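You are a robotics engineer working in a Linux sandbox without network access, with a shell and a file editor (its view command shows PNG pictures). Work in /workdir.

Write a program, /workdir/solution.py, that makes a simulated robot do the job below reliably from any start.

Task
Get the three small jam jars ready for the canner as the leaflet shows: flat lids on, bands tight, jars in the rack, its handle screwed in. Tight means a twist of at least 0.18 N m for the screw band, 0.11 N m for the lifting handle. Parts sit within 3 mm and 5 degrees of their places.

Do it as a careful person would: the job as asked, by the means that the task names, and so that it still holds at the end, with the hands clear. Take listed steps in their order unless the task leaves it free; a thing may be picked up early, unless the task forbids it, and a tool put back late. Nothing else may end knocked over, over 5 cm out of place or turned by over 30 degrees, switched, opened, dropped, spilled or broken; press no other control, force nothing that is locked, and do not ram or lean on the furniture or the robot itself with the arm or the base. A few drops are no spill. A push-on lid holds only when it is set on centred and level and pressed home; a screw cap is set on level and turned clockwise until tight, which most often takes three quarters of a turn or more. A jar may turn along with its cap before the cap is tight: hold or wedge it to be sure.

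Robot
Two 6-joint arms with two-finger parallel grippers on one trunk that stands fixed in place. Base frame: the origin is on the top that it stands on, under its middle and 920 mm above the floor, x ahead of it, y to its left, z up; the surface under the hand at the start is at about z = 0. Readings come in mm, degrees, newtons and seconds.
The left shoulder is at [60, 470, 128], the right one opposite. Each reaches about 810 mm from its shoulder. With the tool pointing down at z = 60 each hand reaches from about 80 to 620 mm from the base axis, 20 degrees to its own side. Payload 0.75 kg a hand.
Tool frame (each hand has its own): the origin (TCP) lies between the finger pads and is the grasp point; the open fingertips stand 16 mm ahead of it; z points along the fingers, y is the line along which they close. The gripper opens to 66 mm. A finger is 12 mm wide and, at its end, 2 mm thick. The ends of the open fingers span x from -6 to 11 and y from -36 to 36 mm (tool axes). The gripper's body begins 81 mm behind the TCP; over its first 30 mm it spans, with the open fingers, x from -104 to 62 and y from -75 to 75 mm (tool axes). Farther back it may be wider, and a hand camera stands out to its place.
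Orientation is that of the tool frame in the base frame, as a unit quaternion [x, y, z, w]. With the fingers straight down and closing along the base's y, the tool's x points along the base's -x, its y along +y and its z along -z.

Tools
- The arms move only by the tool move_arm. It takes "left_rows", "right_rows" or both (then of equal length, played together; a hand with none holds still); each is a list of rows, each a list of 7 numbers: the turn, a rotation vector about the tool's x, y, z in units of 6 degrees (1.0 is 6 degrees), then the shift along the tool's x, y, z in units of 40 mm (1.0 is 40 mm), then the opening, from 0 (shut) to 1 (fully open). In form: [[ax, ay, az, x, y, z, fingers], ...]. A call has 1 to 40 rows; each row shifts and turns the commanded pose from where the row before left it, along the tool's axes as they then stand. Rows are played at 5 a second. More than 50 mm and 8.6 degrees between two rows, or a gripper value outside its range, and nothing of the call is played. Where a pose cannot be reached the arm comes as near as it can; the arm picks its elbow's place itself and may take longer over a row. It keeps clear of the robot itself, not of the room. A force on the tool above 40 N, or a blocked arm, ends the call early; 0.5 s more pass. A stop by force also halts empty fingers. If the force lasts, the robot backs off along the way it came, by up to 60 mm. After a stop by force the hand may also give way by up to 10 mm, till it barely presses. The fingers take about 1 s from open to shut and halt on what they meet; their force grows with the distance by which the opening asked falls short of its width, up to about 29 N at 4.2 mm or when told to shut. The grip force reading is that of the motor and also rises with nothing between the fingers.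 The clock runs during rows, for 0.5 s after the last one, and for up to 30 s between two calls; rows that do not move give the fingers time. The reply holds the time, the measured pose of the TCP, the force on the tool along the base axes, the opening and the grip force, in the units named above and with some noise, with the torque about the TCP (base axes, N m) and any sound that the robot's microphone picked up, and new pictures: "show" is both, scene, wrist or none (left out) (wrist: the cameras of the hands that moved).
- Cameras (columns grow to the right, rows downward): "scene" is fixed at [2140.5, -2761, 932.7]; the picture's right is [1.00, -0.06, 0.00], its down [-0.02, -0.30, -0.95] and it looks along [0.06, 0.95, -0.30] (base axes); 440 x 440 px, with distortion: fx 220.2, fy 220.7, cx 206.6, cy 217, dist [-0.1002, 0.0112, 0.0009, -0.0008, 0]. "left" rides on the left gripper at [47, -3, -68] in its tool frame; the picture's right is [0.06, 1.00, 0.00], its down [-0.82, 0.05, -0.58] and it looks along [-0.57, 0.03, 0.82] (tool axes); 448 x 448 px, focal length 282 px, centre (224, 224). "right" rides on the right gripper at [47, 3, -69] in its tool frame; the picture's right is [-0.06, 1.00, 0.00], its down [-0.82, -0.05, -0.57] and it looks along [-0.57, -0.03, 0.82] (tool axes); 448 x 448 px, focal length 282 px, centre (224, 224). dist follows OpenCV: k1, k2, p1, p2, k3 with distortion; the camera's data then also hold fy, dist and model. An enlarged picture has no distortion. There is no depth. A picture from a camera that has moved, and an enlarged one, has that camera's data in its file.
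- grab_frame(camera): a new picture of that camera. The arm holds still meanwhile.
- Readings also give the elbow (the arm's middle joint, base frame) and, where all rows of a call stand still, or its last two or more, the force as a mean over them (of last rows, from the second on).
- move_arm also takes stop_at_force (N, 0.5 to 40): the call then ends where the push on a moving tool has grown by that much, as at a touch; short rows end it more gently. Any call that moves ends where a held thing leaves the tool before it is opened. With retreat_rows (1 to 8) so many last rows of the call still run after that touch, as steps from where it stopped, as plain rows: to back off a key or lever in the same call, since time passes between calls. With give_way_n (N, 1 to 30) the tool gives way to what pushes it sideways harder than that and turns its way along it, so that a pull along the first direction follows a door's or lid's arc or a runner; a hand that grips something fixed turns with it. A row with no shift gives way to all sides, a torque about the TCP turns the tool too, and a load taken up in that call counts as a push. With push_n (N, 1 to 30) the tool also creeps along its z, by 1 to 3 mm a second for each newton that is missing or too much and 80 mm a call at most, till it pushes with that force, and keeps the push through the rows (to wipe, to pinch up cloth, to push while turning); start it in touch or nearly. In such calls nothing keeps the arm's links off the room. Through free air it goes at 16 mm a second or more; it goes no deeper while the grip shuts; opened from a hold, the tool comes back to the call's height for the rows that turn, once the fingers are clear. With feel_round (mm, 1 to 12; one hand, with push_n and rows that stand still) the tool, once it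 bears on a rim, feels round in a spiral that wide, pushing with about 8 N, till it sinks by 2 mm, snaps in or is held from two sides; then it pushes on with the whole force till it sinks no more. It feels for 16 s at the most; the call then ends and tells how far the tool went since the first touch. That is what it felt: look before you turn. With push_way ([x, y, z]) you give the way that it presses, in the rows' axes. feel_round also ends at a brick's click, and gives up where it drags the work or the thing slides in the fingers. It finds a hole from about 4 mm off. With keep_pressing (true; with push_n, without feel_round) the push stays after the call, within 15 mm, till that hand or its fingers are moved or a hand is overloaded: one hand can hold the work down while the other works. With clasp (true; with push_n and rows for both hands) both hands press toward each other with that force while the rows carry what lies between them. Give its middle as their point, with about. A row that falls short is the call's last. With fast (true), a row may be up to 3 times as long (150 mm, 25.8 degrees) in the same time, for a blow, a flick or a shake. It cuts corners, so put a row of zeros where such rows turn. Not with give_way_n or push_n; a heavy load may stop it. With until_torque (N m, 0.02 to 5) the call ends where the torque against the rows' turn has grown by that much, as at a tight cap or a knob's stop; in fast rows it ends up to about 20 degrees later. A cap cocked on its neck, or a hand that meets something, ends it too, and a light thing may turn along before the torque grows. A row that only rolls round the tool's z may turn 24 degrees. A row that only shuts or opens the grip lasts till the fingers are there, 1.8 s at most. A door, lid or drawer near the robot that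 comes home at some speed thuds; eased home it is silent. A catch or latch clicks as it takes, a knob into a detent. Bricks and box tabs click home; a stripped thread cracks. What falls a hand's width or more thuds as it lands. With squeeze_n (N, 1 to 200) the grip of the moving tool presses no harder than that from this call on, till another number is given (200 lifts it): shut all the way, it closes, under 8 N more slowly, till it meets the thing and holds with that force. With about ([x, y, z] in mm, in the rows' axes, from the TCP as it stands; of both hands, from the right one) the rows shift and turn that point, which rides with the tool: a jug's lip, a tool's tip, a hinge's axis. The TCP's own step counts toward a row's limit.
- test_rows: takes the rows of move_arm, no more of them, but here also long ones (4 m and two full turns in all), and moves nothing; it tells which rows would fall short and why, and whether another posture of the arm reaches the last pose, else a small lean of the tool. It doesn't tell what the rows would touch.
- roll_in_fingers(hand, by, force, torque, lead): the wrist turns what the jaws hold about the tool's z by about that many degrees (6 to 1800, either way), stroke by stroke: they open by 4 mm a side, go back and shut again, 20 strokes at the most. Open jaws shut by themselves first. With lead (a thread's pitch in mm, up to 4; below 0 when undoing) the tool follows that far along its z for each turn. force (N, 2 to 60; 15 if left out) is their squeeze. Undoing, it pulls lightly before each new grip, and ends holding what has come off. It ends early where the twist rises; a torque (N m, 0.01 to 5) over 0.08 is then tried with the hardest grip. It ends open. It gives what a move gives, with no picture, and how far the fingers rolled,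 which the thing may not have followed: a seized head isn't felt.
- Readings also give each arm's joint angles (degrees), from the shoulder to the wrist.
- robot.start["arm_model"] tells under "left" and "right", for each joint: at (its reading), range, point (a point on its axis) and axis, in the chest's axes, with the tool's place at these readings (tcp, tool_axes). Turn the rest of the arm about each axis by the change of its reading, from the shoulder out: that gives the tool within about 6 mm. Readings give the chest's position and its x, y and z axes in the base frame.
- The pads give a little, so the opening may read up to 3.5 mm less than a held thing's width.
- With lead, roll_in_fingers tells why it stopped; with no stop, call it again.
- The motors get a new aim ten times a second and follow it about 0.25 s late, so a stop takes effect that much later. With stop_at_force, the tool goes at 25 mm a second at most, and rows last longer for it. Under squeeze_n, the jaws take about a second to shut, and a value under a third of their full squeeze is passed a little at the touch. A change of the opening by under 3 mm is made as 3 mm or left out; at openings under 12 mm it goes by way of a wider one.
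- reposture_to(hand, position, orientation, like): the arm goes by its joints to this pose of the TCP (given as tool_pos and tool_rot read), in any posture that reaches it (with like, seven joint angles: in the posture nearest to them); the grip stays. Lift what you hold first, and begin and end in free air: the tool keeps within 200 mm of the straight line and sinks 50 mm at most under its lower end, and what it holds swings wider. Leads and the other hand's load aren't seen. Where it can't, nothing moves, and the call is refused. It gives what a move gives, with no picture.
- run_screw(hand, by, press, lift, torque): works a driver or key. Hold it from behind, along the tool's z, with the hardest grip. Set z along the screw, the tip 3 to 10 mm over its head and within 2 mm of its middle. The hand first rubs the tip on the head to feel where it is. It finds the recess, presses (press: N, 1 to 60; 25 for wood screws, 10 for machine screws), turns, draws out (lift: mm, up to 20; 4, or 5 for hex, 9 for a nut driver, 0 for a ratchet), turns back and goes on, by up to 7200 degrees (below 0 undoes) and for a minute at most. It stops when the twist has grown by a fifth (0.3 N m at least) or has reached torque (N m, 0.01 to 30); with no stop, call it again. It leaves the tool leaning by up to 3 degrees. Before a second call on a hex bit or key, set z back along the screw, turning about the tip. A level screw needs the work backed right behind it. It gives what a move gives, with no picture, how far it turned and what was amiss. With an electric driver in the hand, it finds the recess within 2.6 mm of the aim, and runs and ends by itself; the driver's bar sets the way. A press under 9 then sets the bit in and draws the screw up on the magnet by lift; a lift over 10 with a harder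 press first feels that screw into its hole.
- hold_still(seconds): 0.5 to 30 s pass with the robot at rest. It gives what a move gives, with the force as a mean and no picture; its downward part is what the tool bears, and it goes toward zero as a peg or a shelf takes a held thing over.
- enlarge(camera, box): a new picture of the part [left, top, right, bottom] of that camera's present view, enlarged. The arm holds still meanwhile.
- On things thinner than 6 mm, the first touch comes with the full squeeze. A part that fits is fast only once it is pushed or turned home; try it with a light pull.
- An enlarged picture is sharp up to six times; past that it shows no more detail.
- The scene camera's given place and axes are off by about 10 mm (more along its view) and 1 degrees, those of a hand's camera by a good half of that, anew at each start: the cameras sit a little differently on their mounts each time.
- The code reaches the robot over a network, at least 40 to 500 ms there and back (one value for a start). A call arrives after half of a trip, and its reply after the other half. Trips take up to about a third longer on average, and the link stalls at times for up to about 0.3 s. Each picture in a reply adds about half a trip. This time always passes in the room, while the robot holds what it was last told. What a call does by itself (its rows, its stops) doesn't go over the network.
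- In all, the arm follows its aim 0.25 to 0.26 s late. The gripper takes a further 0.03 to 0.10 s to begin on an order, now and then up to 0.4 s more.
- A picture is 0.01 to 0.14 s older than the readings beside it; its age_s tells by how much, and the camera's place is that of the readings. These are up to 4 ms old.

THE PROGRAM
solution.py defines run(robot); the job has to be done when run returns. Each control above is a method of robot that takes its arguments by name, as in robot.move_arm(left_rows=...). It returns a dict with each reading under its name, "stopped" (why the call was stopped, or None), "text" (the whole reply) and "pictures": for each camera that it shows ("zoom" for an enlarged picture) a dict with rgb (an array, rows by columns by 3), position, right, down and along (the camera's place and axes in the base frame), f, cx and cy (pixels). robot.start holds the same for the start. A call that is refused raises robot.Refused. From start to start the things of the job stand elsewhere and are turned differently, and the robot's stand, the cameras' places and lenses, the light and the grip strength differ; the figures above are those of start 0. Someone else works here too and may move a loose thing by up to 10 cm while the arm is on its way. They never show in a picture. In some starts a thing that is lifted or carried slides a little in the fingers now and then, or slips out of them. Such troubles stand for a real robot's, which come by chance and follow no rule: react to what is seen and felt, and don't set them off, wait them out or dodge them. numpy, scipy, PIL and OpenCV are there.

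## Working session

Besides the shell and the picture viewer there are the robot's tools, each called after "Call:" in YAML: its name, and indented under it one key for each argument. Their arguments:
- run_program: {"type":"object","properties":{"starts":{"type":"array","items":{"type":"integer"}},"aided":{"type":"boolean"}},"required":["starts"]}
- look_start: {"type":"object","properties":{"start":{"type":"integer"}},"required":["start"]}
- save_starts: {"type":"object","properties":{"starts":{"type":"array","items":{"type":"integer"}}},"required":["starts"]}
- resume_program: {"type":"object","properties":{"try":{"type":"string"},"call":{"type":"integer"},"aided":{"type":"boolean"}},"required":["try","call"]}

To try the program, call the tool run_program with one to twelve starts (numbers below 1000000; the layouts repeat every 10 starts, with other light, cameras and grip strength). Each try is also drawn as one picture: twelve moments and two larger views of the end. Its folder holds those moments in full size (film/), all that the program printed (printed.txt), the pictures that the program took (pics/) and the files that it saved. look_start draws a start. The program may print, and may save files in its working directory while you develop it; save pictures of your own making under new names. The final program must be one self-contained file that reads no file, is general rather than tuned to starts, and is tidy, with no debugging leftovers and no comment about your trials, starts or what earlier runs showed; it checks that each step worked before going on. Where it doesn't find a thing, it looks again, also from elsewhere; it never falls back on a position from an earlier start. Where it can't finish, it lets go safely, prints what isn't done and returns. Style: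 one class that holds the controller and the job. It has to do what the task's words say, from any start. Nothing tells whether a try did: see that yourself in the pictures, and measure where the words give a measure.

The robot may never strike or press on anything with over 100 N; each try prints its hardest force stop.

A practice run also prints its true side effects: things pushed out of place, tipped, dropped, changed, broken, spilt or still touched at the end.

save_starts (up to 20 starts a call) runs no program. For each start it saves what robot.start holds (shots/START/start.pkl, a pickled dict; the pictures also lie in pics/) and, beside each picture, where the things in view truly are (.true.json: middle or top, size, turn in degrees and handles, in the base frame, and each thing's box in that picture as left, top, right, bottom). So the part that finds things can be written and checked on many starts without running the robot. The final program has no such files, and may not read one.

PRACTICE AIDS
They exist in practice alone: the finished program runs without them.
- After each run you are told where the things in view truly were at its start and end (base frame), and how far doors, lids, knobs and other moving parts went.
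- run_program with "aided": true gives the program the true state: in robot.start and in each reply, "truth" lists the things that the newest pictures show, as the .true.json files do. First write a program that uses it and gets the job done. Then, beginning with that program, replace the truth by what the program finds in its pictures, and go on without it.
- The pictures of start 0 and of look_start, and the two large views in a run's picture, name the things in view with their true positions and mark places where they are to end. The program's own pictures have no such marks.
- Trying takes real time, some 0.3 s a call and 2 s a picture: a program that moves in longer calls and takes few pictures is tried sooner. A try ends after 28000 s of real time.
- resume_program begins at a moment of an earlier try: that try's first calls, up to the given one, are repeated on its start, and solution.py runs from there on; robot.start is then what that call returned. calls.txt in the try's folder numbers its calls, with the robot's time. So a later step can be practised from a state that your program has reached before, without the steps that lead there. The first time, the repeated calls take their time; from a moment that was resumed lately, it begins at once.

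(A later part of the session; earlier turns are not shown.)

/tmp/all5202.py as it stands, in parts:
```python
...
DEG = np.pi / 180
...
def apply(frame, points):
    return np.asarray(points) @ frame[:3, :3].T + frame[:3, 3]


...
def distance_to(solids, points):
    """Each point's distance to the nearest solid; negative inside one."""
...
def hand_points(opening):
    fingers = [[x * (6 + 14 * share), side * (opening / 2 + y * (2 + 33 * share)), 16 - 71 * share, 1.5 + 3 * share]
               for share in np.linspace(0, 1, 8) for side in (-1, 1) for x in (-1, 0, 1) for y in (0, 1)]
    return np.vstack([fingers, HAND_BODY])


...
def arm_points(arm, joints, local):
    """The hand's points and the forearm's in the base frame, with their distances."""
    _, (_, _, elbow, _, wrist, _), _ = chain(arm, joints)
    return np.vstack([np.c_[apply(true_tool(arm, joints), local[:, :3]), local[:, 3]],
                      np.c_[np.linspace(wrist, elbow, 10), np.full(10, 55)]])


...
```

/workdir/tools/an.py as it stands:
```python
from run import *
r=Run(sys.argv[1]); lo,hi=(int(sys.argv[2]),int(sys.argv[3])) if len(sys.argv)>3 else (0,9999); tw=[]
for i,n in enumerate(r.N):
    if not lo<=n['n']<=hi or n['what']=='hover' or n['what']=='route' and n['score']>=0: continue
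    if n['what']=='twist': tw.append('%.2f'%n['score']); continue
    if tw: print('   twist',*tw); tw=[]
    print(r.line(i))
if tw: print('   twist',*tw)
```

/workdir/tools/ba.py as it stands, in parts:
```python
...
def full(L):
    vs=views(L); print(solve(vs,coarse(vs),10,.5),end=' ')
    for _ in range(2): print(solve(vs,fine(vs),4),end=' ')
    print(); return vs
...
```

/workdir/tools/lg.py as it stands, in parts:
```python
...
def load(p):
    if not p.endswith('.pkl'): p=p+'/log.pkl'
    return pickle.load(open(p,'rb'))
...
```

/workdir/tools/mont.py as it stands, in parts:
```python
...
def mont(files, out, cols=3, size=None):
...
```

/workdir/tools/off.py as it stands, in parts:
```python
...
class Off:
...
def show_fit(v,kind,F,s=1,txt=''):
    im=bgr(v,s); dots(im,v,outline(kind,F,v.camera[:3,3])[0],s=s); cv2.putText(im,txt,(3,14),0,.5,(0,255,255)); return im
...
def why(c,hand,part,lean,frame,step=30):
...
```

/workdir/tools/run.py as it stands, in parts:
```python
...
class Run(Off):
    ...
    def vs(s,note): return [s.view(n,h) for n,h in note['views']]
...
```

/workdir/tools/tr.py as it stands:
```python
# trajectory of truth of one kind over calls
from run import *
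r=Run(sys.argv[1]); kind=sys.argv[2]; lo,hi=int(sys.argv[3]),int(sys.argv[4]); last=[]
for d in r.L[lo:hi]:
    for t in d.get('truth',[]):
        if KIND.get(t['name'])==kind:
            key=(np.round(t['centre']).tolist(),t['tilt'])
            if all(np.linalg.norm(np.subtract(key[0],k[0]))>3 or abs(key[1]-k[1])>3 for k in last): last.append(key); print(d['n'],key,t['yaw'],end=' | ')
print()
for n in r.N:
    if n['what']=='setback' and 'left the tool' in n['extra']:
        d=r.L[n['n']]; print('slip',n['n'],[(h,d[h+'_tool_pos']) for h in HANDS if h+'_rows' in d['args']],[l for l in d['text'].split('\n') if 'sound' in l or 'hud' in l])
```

```bash
cd /workdir/tools; cat > probe.py <<'EOF'
from run import *
import re,collections
rows=[]
for s in (50,51,53):
    o=Off('../runs/024_start%d'%s); c=o.c
    for h,T,q,g,t in pickle.load(open('../runs/024_start%d/probe.pkl'%s,'rb')):
        a=c.arms[h]; local=hand_points(66); P=arm_points(a,q,local); D=distance_to(c.body,P[:,:3])-P[:,3]; k=D.argmin()
        trunk=np.linalg.norm(P[k,:2])<200; bad='short' in t; why=re.search(r'row 1: ([^;]*)',t)
        grp='finger' if k<96 else 'arm' if k>=len(local) else 'motor' if local[k,3]>40 else 'cam' if local[k,0]>33 else 'box' if local[k,0]<-33 else 'rail'
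        rows.append((trunk,bad,g,grp,why.group(1) if why else '',('another posture' in t or 'no clear' in t),q/DEG,P[k,2],t,h,T,a))
print(collections.Counter(r[4] for r in rows))
for trunk in (0,1):
    print('trunk',trunk)
    for lo in range(-5,70,7):
        s=[r for r in rows if r[0]==trunk and lo<=r[2]<lo+7]; print(' ',lo,len(s),dict(collections.Counter(r[3] for r in s if r[1])),'ok:',dict(collections.Counter(r[3] for r in s if not r[1])))
for r in rows:
    if r[1] and r[2]>28: print(r[0],round(r[2]),r[3],r[6].round(),round(r[7]),r[8][42:190])
EOF
python3 probe.py | cut -c1-230
```

```text
Counter({'': 677, "the arm would meet the robot's body": 66, 'joint 6 at its end (1 is at the shoulder)': 36, "the arm can't take that pose from this posture": 1})
trunk 0
  -5 32 {'cam': 3, 'rail': 4, 'finger': 3, 'box': 1} ok: {'finger': 4, 'cam': 8, 'rail': 8, 'box': 1}
  2 45 {'finger': 6, 'rail': 7, 'box': 4, 'cam': 2} ok: {'rail': 12, 'finger': 7, 'cam': 3, 'box': 4}
  9 51 {'box': 3, 'finger': 3, 'rail': 7, 'cam': 4} ok: {'finger': 8, 'cam': 10, 'rail': 12, 'box': 4}
  16 59 {'finger': 6, 'box': 2, 'arm': 1, 'rail': 3, 'cam': 1} ok: {'rail': 10, 'box': 3, 'cam': 18, 'finger': 14, 'arm': 1}
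  23 53 {'box': 3, 'cam': 1, 'finger': 2, 'rail': 2} ok: {'finger': 12, 'rail': 17, 'box': 7, 'cam': 8, 'arm': 1}
  30 63 {'box': 2, 'rail': 2, 'finger': 2} ok: {'cam': 14, 'finger': 15, 'rail': 20, 'box': 4, 'arm': 4}
  37 51 {'rail': 2, 'box': 2} ok: {'rail': 20, 'cam': 8, 'finger': 12, 'box': 3, 'arm': 4}
  44 68 {'finger': 1} ok: {'rail': 25, 'cam': 13, 'finger': 17, 'arm': 6, 'box': 6}
  51 51 {'box': 2} ok: {'rail': 12, 'box': 3, 'cam': 17, 'finger': 15, 'arm': 2}
  58 56 {'box': 3} ok: {'arm': 5, 'cam': 14, 'rail': 20, 'finger': 14}
  65 41 {'box': 2} ok: {'cam': 16, 'finger': 9, 'rail': 10, 'box': 3, 'arm': 1}
trunk 1
  -5 16 {'arm': 1, 'rail': 2} ok: {'box': 3, 'cam': 1, 'rail': 3, 'finger': 5, 'arm': 1}
  2 26 {'cam': 1, 'box': 1, 'finger': 1} ok: {'finger': 11, 'rail': 4, 'cam': 3, 'box': 5}
  9 26 {'cam': 1, 'rail': 1, 'finger': 1} ok: {'box': 8, 'finger': 7, 'rail': 4, 'arm': 2, 'cam': 2}
  16 18 {'rail': 1} ok: {'box': 9, 'arm': 2, 'cam': 3, 'rail': 2, 'finger': 1}
  23 23 {'cam': 1} ok: {'finger': 9, 'rail': 6, 'cam': 4, 'box': 2, 'arm': 1}
  30 21 {'rail': 1, 'finger': 1} ok: {'finger': 5, 'cam': 3, 'box': 3, 'rail': 7, 'arm': 1}
  37 20 {'box': 1} ok: {'finger': 8, 'box': 4, 'rail': 5, 'arm': 1, 'cam': 1}
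  44 12 {'cam': 1} ok: {'finger': 5, 'box': 2, 'arm': 1, 'rail': 1, 'cam': 2}
  51 19 {'cam': 1} ok: {'finger': 7, 'box': 4, 'cam': 1, 'rail': 6}
  58 19 {} ok: {'finger': 4, 'cam': 5, 'rail': 4, 'box': 6}
  65 10 {'rail': 1} ok: {'box': 2, 'finger': 3, 'rail': 3, 'cam': 1}
False 44 rail [ -61.   -6.  152.   55.   66. -167.] 59 the arm would meet the robot's body; short by 17.0 mm and 5.0 degrees; another posture of the arm reaches the last pose)
False 60 box [  86.  -29.  134.    9.   78. -159.] 243 joint 6 at its end (1 is at the shoulder); short by 33.0 mm and 18.0 degrees; another posture of the arm reaches the last pose)
False 43 box [  68.   -7.  147.  -52.   52. -153.] 135 joint 6 at its end (1 is at the shoulder); short by 24.0 mm and 20.0 degrees; another posture of the arm reaches the last pose)
False 29 finger [122.  -3. 148. -37.  68. 151.] 34 the arm would meet the robot's body; short by 44.0 mm and 9.0 degrees; no clear posture reaches the last pose from here; it does with the tool turne
True 67 rail [  87.   -2.  113.  -42.   33. -168.] 236 joint 6 at its end (1 is at the shoulder); short by 17.0 mm and 6.0 degrees; another posture of the arm reaches the last pose)
False 60 box [ 136.  -24.  133.  -42.   87. -159.] 224  joint 6 at its end (1 is at the shoulder); short by 43.0 mm and 15.0 degrees; another posture of the arm reaches the last pose)
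False 40 box [  76.  -23.  139.    1.   63. -141.] 187  joint 6 at its end (1 is at the shoulder); short by 42.0 mm and 33.0 degrees; another posture of the arm reaches the last pose)
True 50 cam [ 107.   -3.  105.    1.   78. -162.] 233  joint 6 at its end (1 is at the shoulder); short by 50.0 mm and 16.0 degrees; another posture of the arm reaches the last pose)
True 38 box [  76.   23.   93.   18.   51. -158.] 162  joint 6 at its end (1 is at the shoulder); short by 51.0 mm and 21.0 degrees; another posture of the arm reaches the last pose)
False 35 box [  58.  -39.  141.   -5.   73. -166.] 221 joint 6 at its end (1 is at the shoulder); short by 12.0 mm and 14.0 degrees; another posture of the arm reaches the last pose)
False 28 box [ 69. -12. 155.  66.  39.  97.] 114  the arm would meet the robot's body; short by 10.0 mm and 3.0 degrees; no clear posture reaches the last pose from here; it does with the tool turn
False 43 rail [-66. -14. 148.  42.  72.  72.] 149  joint 6 at its end (1 is at the shoulder); short by 88.0 mm and 60.0 degrees; another posture of the arm reaches the last pose)
False 70 box [  82.  -25.  133.   -6.   83. -147.] 252  joint 6 at its end (1 is at the shoulder); short by 36.0 mm and 29.0 degrees; another posture of the arm reaches the last pose)
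False 45 finger [ 101.  -39.  138.    1.   81. -134.] 198  joint 6 at its end (1 is at the shoulder); short by 52.0 mm and 31.0 degrees; another posture of the arm reaches the last pose)
False 31 rail [ 84. -21. 157.  27.  39. -85.] 85  the arm would meet the robot's body; short by 45.0 mm and 16.0 degrees; no clear posture reaches the last pose from here; it does with the tool tur
True 30 rail [  83.    6.  122.    4.   43. -154.] 127  joint 6 at its end (1 is at the shoulder); short by 47.0 mm and 21.0 degrees; another posture of the arm reaches the last pose)
False 34 finger [ 80. -19. 143.   1.  84. 158.] 83 the arm would meet the robot's body; short by 28.0 mm and 14.0 degrees; no clear posture reaches the last pose from here; it does with the tool turn
False 35 box [  95.  -10.  144.  -23.   64. -112.] 137 joint 6 at its end (1 is at the shoulder); short by 74.0 mm and 53.0 degrees; another posture of the arm reaches the last pose)
False 57 box [  40.  -11.  141.  -34.   60. -157.] 130 joint 6 at its end (1 is at the shoulder); short by 23.0 mm and 26.0 degrees; another posture of the arm reaches the last pose)
False 31 finger [-11. -53. 144.   0.  85. 163.] 187 joint 6 at its end (1 is at the shoulder); short by 16.0 mm and 12.0 degrees; another posture of the arm reaches the last pose)
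False 58 box [-49. -26. 135.  42.  90. 137.] 213 joint 6 at its end (1 is at the shoulder); short by 38.0 mm and 32.0 degrees; another posture of the arm reaches the last pose)
True 52 cam [ 115.   -3.  106.  -20.   80. -163.] 244 joint 6 at its end (1 is at the shoulder); short by 51.0 mm and 15.0 degrees; another posture of the arm reaches the last pose)
False 59 box [ -2. -36. 136.  36.  71. 144.] 226  joint 6 at its end (1 is at the shoulder); short by 6.0 mm and 29.0 degrees; another posture of the arm reaches the last pose)
False 29 finger [-22. -24. 153.   1.  53.  45.] 25  the arm would meet the robot's body; short by 28.0 mm and 10.0 degrees; no clear posture reaches the last pose from here; it does with the tool tur
False 68 box [-26.  -6. 137.   1.  55. 152.] 146  joint 6 at its end (1 is at the shoulder); short by 49.0 mm and 26.0 degrees; another posture of the arm reaches the last pose)
False 32 rail [  17.  -10.  155.   51.   65. -154.] 89  the arm would meet the robot's body; short by 5.0 mm and 3.0 degrees; no clear posture reaches the last pose from here; it does with the tool turne
True 37 finger [  85.  -12.  120.   25.   31. -170.] 198  joint 6 at its end (1 is at the shoulder); short by 17.0 mm and 7.0 degrees; another posture of the arm reaches the last pose)
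```

```bash
cd /workdir/tools; cat > probe2.py <<'EOF'
from run import *
from scipy.optimize import minimize
S=[]
for s in (50,51,53):
    o=Off('../runs/024_start%d'%s); c=o.c
    for h,T,q,g,t in pickle.load(open('../runs/024_start%d/probe.pkl'%s,'rb')):
        if 'short' in t and "robot's body" not in t: continue
        a=c.arms[h]; P=arm_points(a,q,hand_points(66)); k=(distance_to(c.body,P[:,:3])-P[:,3]).argmin()
        S.append((np.linalg.norm(P[k,:2])<200,'short' in t,T,a,q,g,'no clear' in t or 'another' in t))
foot=[s for s in S if not s[0]]; y=np.array([s[1] for s in foot])
def seg(p,a,z0,z1): d=p-a.shoulder*[1,1,0]; return np.hypot(np.hypot(d[...,0],d[...,1]),np.maximum(0,np.maximum(z0-d[...,2],d[...,2]-z1)))
def err(f):
    o=np.argsort(f); ys=y[o]; e=np.cumsum(~ys)+(ys.sum()-np.cumsum(ys)); k=e.argmin(); return int(e[k]),round(f[o][k]),round(f[y].max()),round(f[~y].min())
print(len(y),y.sum(),'mine',err(np.array([s[5] for s in foot])))
res=[]
for z1 in (40,80,128,170):
  for za in (-200,-160,-120):
    for zb in (-100,-70,-40,-10,16):
      for x in (0,15,-15):
        f=np.array([seg(apply(s[2],np.c_[np.full(12,x),np.zeros(12),np.linspace(za,zb,12)]),s[3],0,z1).min() for s in foot]); res.append((err(f),z1,za,zb,x))
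for r in sorted(res)[:6]: print(r)
tr=[s for s in S if s[0]]
print([(round(s[5]),(s[4]/DEG).round().tolist(),s[2][:3,3].round().tolist()) for s in tr if s[1]])
EOF
python3 probe2.py
```

```text
547 63 mine (64, -5, 44, -5)
((19, 190, 207, 171), 40, -200, -70, -15)
((19, 190, 207, 171), 40, -160, -70, -15)
((19, 190, 207, 171), 40, -120, -70, -15)
((23, 198, 219, 183), 40, -200, -100, -15)
((23, 198, 219, 183), 40, -160, -100, -15)
((23, 198, 219, 183), 40, -120, -100, -15)
[(-2, [92.0, 34.0, 72.0, 22.0, 31.0, -43.0], [-1.0, -172.0, 120.0]), (0, [91.0, 53.0, 44.0, 17.0, 71.0, -50.0], [-9.0, 145.0, 42.0]), (6, [86.0, 56.0, 37.0, 30.0, 85.0, -85.0], [3.0, 126.0, 62.0])]
```

```bash
cd /workdir/tools; cat >> probe2.py <<'EOF'
print('---')
res=[]
loc=hand_points(66); groups={'all':np.ones(len(loc),bool),'nobox':loc[:,0]>-33,'nocam':loc[:,0]<33,'neither':abs(loc[:,0])<33}
W=[apply(s[2],loc[:,:3])-s[3].shoulder*[1,1,0] for s in foot]
for gname,g in groups.items():
  for H in (20,60,90,120,150,180):
    for R in (0,40,80,100):
        f=np.array([(distance_to(np.array([[0,0,0,0,0,1,R,H]]),w[g])-loc[g,3]).min() for w in W]); res.append((err(f),gname,H,R))
for r in sorted(res)[:5]: print(r)
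# boxes
res=[]
for gname,g in groups.items():
  for H in (20,60,90,120,150,180):
    for hx,hy in ((50,50),(100,100),(60,100),(100,60),(100,40)):
        f=np.array([(np.linalg.norm(np.maximum(np.abs(w[g]-[0,0,H/2])-[hx,hy,H/2],0),axis=1)-loc[g,3]).min() for w in W]); res.append((err(f),gname,H,hx,hy))
for r in sorted(res)[:5]: print(r)
print('elbow',err(-np.array([s[4][2]/DEG for s in foot])))
for nm,zz in(('tcp',0),('-70',-70),('-120',-120),('wrist',-200)):
    P=np.array([apply(s[2],[0,0,zz])-s[3].shoulder*[1,1,0] for s in foot]); r=np.hypot(P[:,0],P[:,1]); 
    print(nm,err(r),[(z,err(np.hypot(r,P[:,2]-z))[0]) for z in(-100,0,40,80,128)])
EOF
python3 probe2.py | sed -n '/---/,$p'
```

```text
---
((11, 20, 29, 4), 'all', 60, 100)
((11, 20, 29, 4), 'nocam', 60, 100)
((13, 20, 81, 11), 'nobox', 60, 100)
((13, 58, 74, 26), 'all', 20, 80)
((13, 58, 74, 26), 'nocam', 20, 80)
((15, 70, 88, 35), 'all', 20, 50, 50)
((16, 70, 142, 62), 'nobox', 20, 50, 50)
((17, 70, 88, 35), 'nocam', 20, 50, 50)
((18, 70, 142, 62), 'neither', 20, 50, 50)
((21, 50, 65, 32), 'nocam', 60, 50, 50)
elbow (62, -162, -143, -162)
tcp (64, 111, 255, 111) [(-100, 27), (0, 32), (40, 47), (80, 58), (128, 64)]
-70 (64, 80, 222, 80) [(-100, 31), (0, 23), (40, 26), (80, 36), (128, 62)]
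-120 (64, 57, 201, 57) [(-100, 40), (0, 31), (40, 31), (80, 36), (128, 52)]
wrist (64, 18, 230, 18) [(-100, 61), (0, 61), (40, 61), (80, 62), (128, 62)]
```

```bash
cd /workdir/tools; cat >> probe2.py <<'EOF'
print('+++')
W=np.array(W); rr=np.hypot(W[...,0],W[...,1]); zz=W[...,2]
gid=np.where(np.arange(len(loc))<96,0,np.where(loc[:,3]>40,1,np.where(loc[:,0]>33,2,np.where(loc[:,0]<-33,3,4))))
def F(p):
    R,H,c,m0,m2,m3=p
    d=np.hypot(np.maximum(rr-(R-c),0),np.maximum(zz-(H-c),0))-c-loc[:,3]-np.array([m0,0,m2,m3,0])[gid]
    return d.min(1)
def loss(p):
    f=F(p); return np.log1p(np.exp(np.clip(np.where(y,f,-f)/2,-30,30))).sum()
best=min((minimize(loss,[120,80,c,0,0,0],method='Powell') for c in(10,30,60)),key=lambda r:r.fun); print(best.x.round(),best.fun,err(F(best.x)))
f=F(best.x)
for i in np.argsort(-np.where(y,f,-f))[:8]:
    d=np.hypot(np.maximum(rr[i]-100,0),np.maximum(zz[i]-60,0))-loc[:,3]; k=d.argmin(); print(y[i],round(f[i]),loc[k],W[i,k].round(),foot[i][6],(foot[i][4]/DEG).round())
EOF
python3 probe2.py | sed -n '/+++/,$p'
```

```text
+++
[115.  78.  11.   3.  -1.  -7.] 33.80415172165513 (11, -2, 13, -7)
True 13 [-32.  75. -75.   7.] [ -90. -101.   61.] True [ 137.   -8.  151.  -43.   61. -151.]
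True 7 [  8.   -39.71   5.86   1.93] [106.  49.  86.] True [ -73.   -8.  145.   35.   89. -157.]
False -7 [ 32.  75. -75.   7.] [55. 87. 78.] False [  17.   -3.  156.   60.   66. -141.]
False -6 [ 32.  75. -75.   7.] [107.  30.  79.] False [   3.   -0.  148.   43.   75. -149.]
False -4 [-104.  -50.  -95.    7.] [80. 77. 30.] False [ 39.   1. 152.  59.  60.  51.]
True 4 [  6.  -35.   16.    1.5] [111. -15.  85.] True [ 12. -44. 151.  -4.  70.  41.]
True 3 [ 16. -75. -75.   7.] [99. 75. 71.] True [ -61.   -6.  152.   55.   66. -167.]
False -1 [ 32. -75. -75.   7.] [116. -18.  77.] False [-17. -22. 156.  42.  44.  -1.]
```

```bash
cd /workdir
cd tools; python3 an.py 023_start59 0 100 | cut -c1-150; python3 tr.py 023_start59 jar 0 100; python3 an.py 023_start59 905 990 | cut -c1-150
```

```text
0[11] stock 0.00
4[21] locate jar 0.49 [ 87.9 179.8 24.2] t87.3 err[-0.7 0.2 -1. ]/t90 d[-1. -0.7 -1. ]
7[29] locate rack 0.74 [284. -29.1 -0.6] t0.1 err[-0.2 0.3 -1. ]/t0 d[-0. 0.4 0.7]
9[34] confirm jar 0.59 [ 86.4 180.6 26.6] t87.3 err[-2.2 1. 1.4]/t90 d[-1.5 0.8 2.4]
11[45] load jar 0.66 [254.5 -74.2 93.7] t7.6 err[-1.5 -1.1 1.4]/t4 d[-6.1 -6.6 0.4]
13[48] load jar 0.65 [256.4 -69.2 29.3] t2.0 err[-2.6 -2.2 0.3]/t11 d[-1.7 -2. -0.4]
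14[57] down jar 0.00 [253.4 -76.3 13.1] t1.2 d[-5.5 -6.3 5.6]
15[64] down jar 0.00 [254.9 -73.9 12.7] t0.8 d[-4. -4. 5.2]
16[71] down jar 0.00 [256.2 -73. 13. ] t0.6 d[-2.8 -3. 5.5]
17[74] down jar 0.00 [255.7 -72.3 12.6] t0.7 d[-3.2 -2.4 5.1]
18[80] down jar 0.00 [256.6 -73.1 12.9] t0.4 d[-2.3 -3.1 5.4]
19[88] down jar 0.00 [256.9 -72. 12.6] t0.6 d[-2. -2. 5.1]
20[90] down jar 0.00 [257.1 -72.1 12.7] t0.8 d[-1.8 -2.1 5.2]
21[90] setback 0.00 <run_path>.Setback: the jar does not go down into its place
3 ([180.0, 293.0, 48.0], 0) 2.0 | 3 ([257.0, 232.0, 48.0], 0) -100.0 | 4 ([47.0, 190.0, 27.0], 90) 76.0 | 41 ([46.0, 192.0, 115.0], 90) 75.0 | 43 ([255.0, -68.0, 131.0], 4) 106.0 | 46 ([256.0, -65.0, 68.0], 11) 107.0 | 53 ([257.0, -66.0, 71.0], 13) 107.0 | 57 ([252.0, -72.0, 51.0], 16) 107.0 | 58 ([256.0, -64.0, 67.0], 17) 108.0 | 66 ([260.0, -67.0, 73.0], 16) 108.0 | 71 ([255.0, -69.0, 51.0], 15) 107.0 | 92 ([260.0, -60.0, 46.0], 0) 110.0 | 
290[912] locate band 0.68 [263. -62.2 74.1] t0.1 err[-0.1 0.1 0.6]/t0 d[-0.4 0.2 -2.2]
294[922] locate handle 0.63 [243.6 132.2 9.6] t0.1 err[-0.2 0.4 -0.9]/t0 d[-0.2 0.2 -0.2]
297[930] locate rack 0.70 [288.9 -21.6 -0.4] t0.2 err[-0.3 0.7 -0.8]/t0 d[0. 0.2 0.4]
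299[934] confirm handle 0.74 [243.1 133.5 12. ] t0.1 err[-0.8 1.8 1.5]/t0 d[-0.5 1.3 2.4]
301[943] load handle 0.83 [289. -24.2 100.9] t0.6 err[-0.2 -0.3 -0.6]/t0 d[ 0.7 -2.3 -2.2]
303[946] load handle 0.86 [289.3 -23.1 34.3] t0.4 err[ 0.9 -0.4 -1.2]/t1 d[ 1. -1.8 -0.4]
304[955] down handle 0.00 [289.4 -23.6 31.8] t0.6 d[ 0.5 -1.9 3.7]
305[961] down handle 0.00 [289.9 -23.4 31.8] t0.6 d[ 1. -1.7 3.7]
306[969] down handle 0.00 [291.2 -22.8 27.6] t0.3 d[ 2.3 -1.2 -0.5]
309[980] locate handle 0.30 [285.5 -19.3 23.2] t0.3 err[-31.5 43.8 60.7]/t102 d[-3.5 2.4 -2.4]
312[988] locate handle 0.33 [289.3 -31.8 23. ] t0.2 err[-27.9 31.8 60.5]/t102 d[ 0.3 -10.1 -2.6]
313[988] setback 0.00 <run_path>.Setback: the handle is not where it was put
```

```bash
cd /workdir/tools; python3 - <<'EOF'
from run import *
r=Run('023_start59'); ims=[]
for i in (11,13,303):
    n=r.N[i]; v=r.vs(n)[0]; ims.append(show_fit(v,n['kind'],n['frame']))
mont(ims,'../v/a.png',3)
EOF
```

```text
(no output)
```

View /workdir/v/a.png

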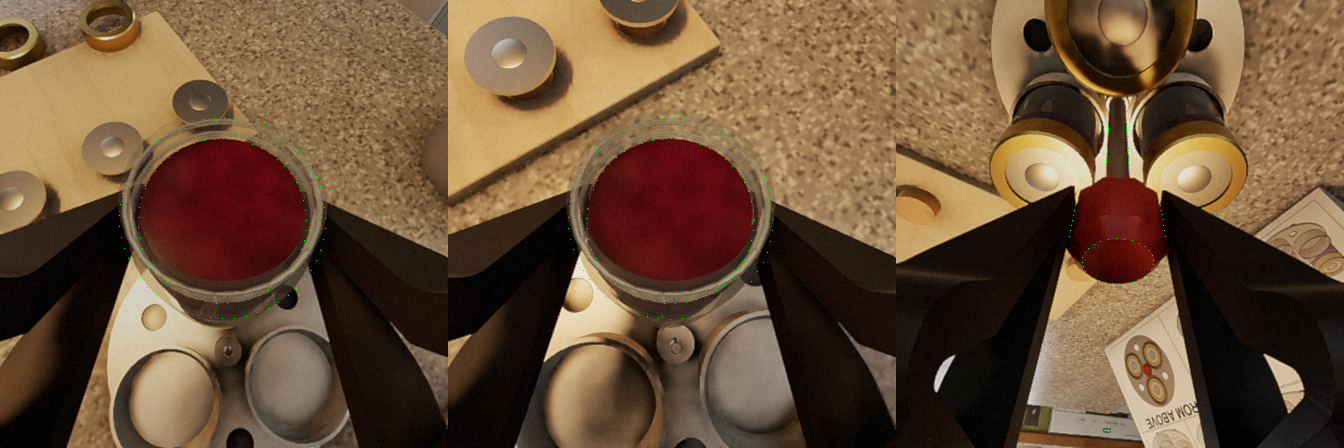

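```bash
cd /workdir && ls && wc -l src/*.py
```

```text
build.sh
ex
old
pics
runs
shots
solution.py
src
start0
tools
v
   92 src/a_geo.py
  118 src/b_kin.py
  145 src/c_cal.py
  101 src/d_room.py
  160 src/e_fit.py
  153 src/f_find.py
  518 src/m_ctl.py
  402 src/n_job.py
 1689 total
```

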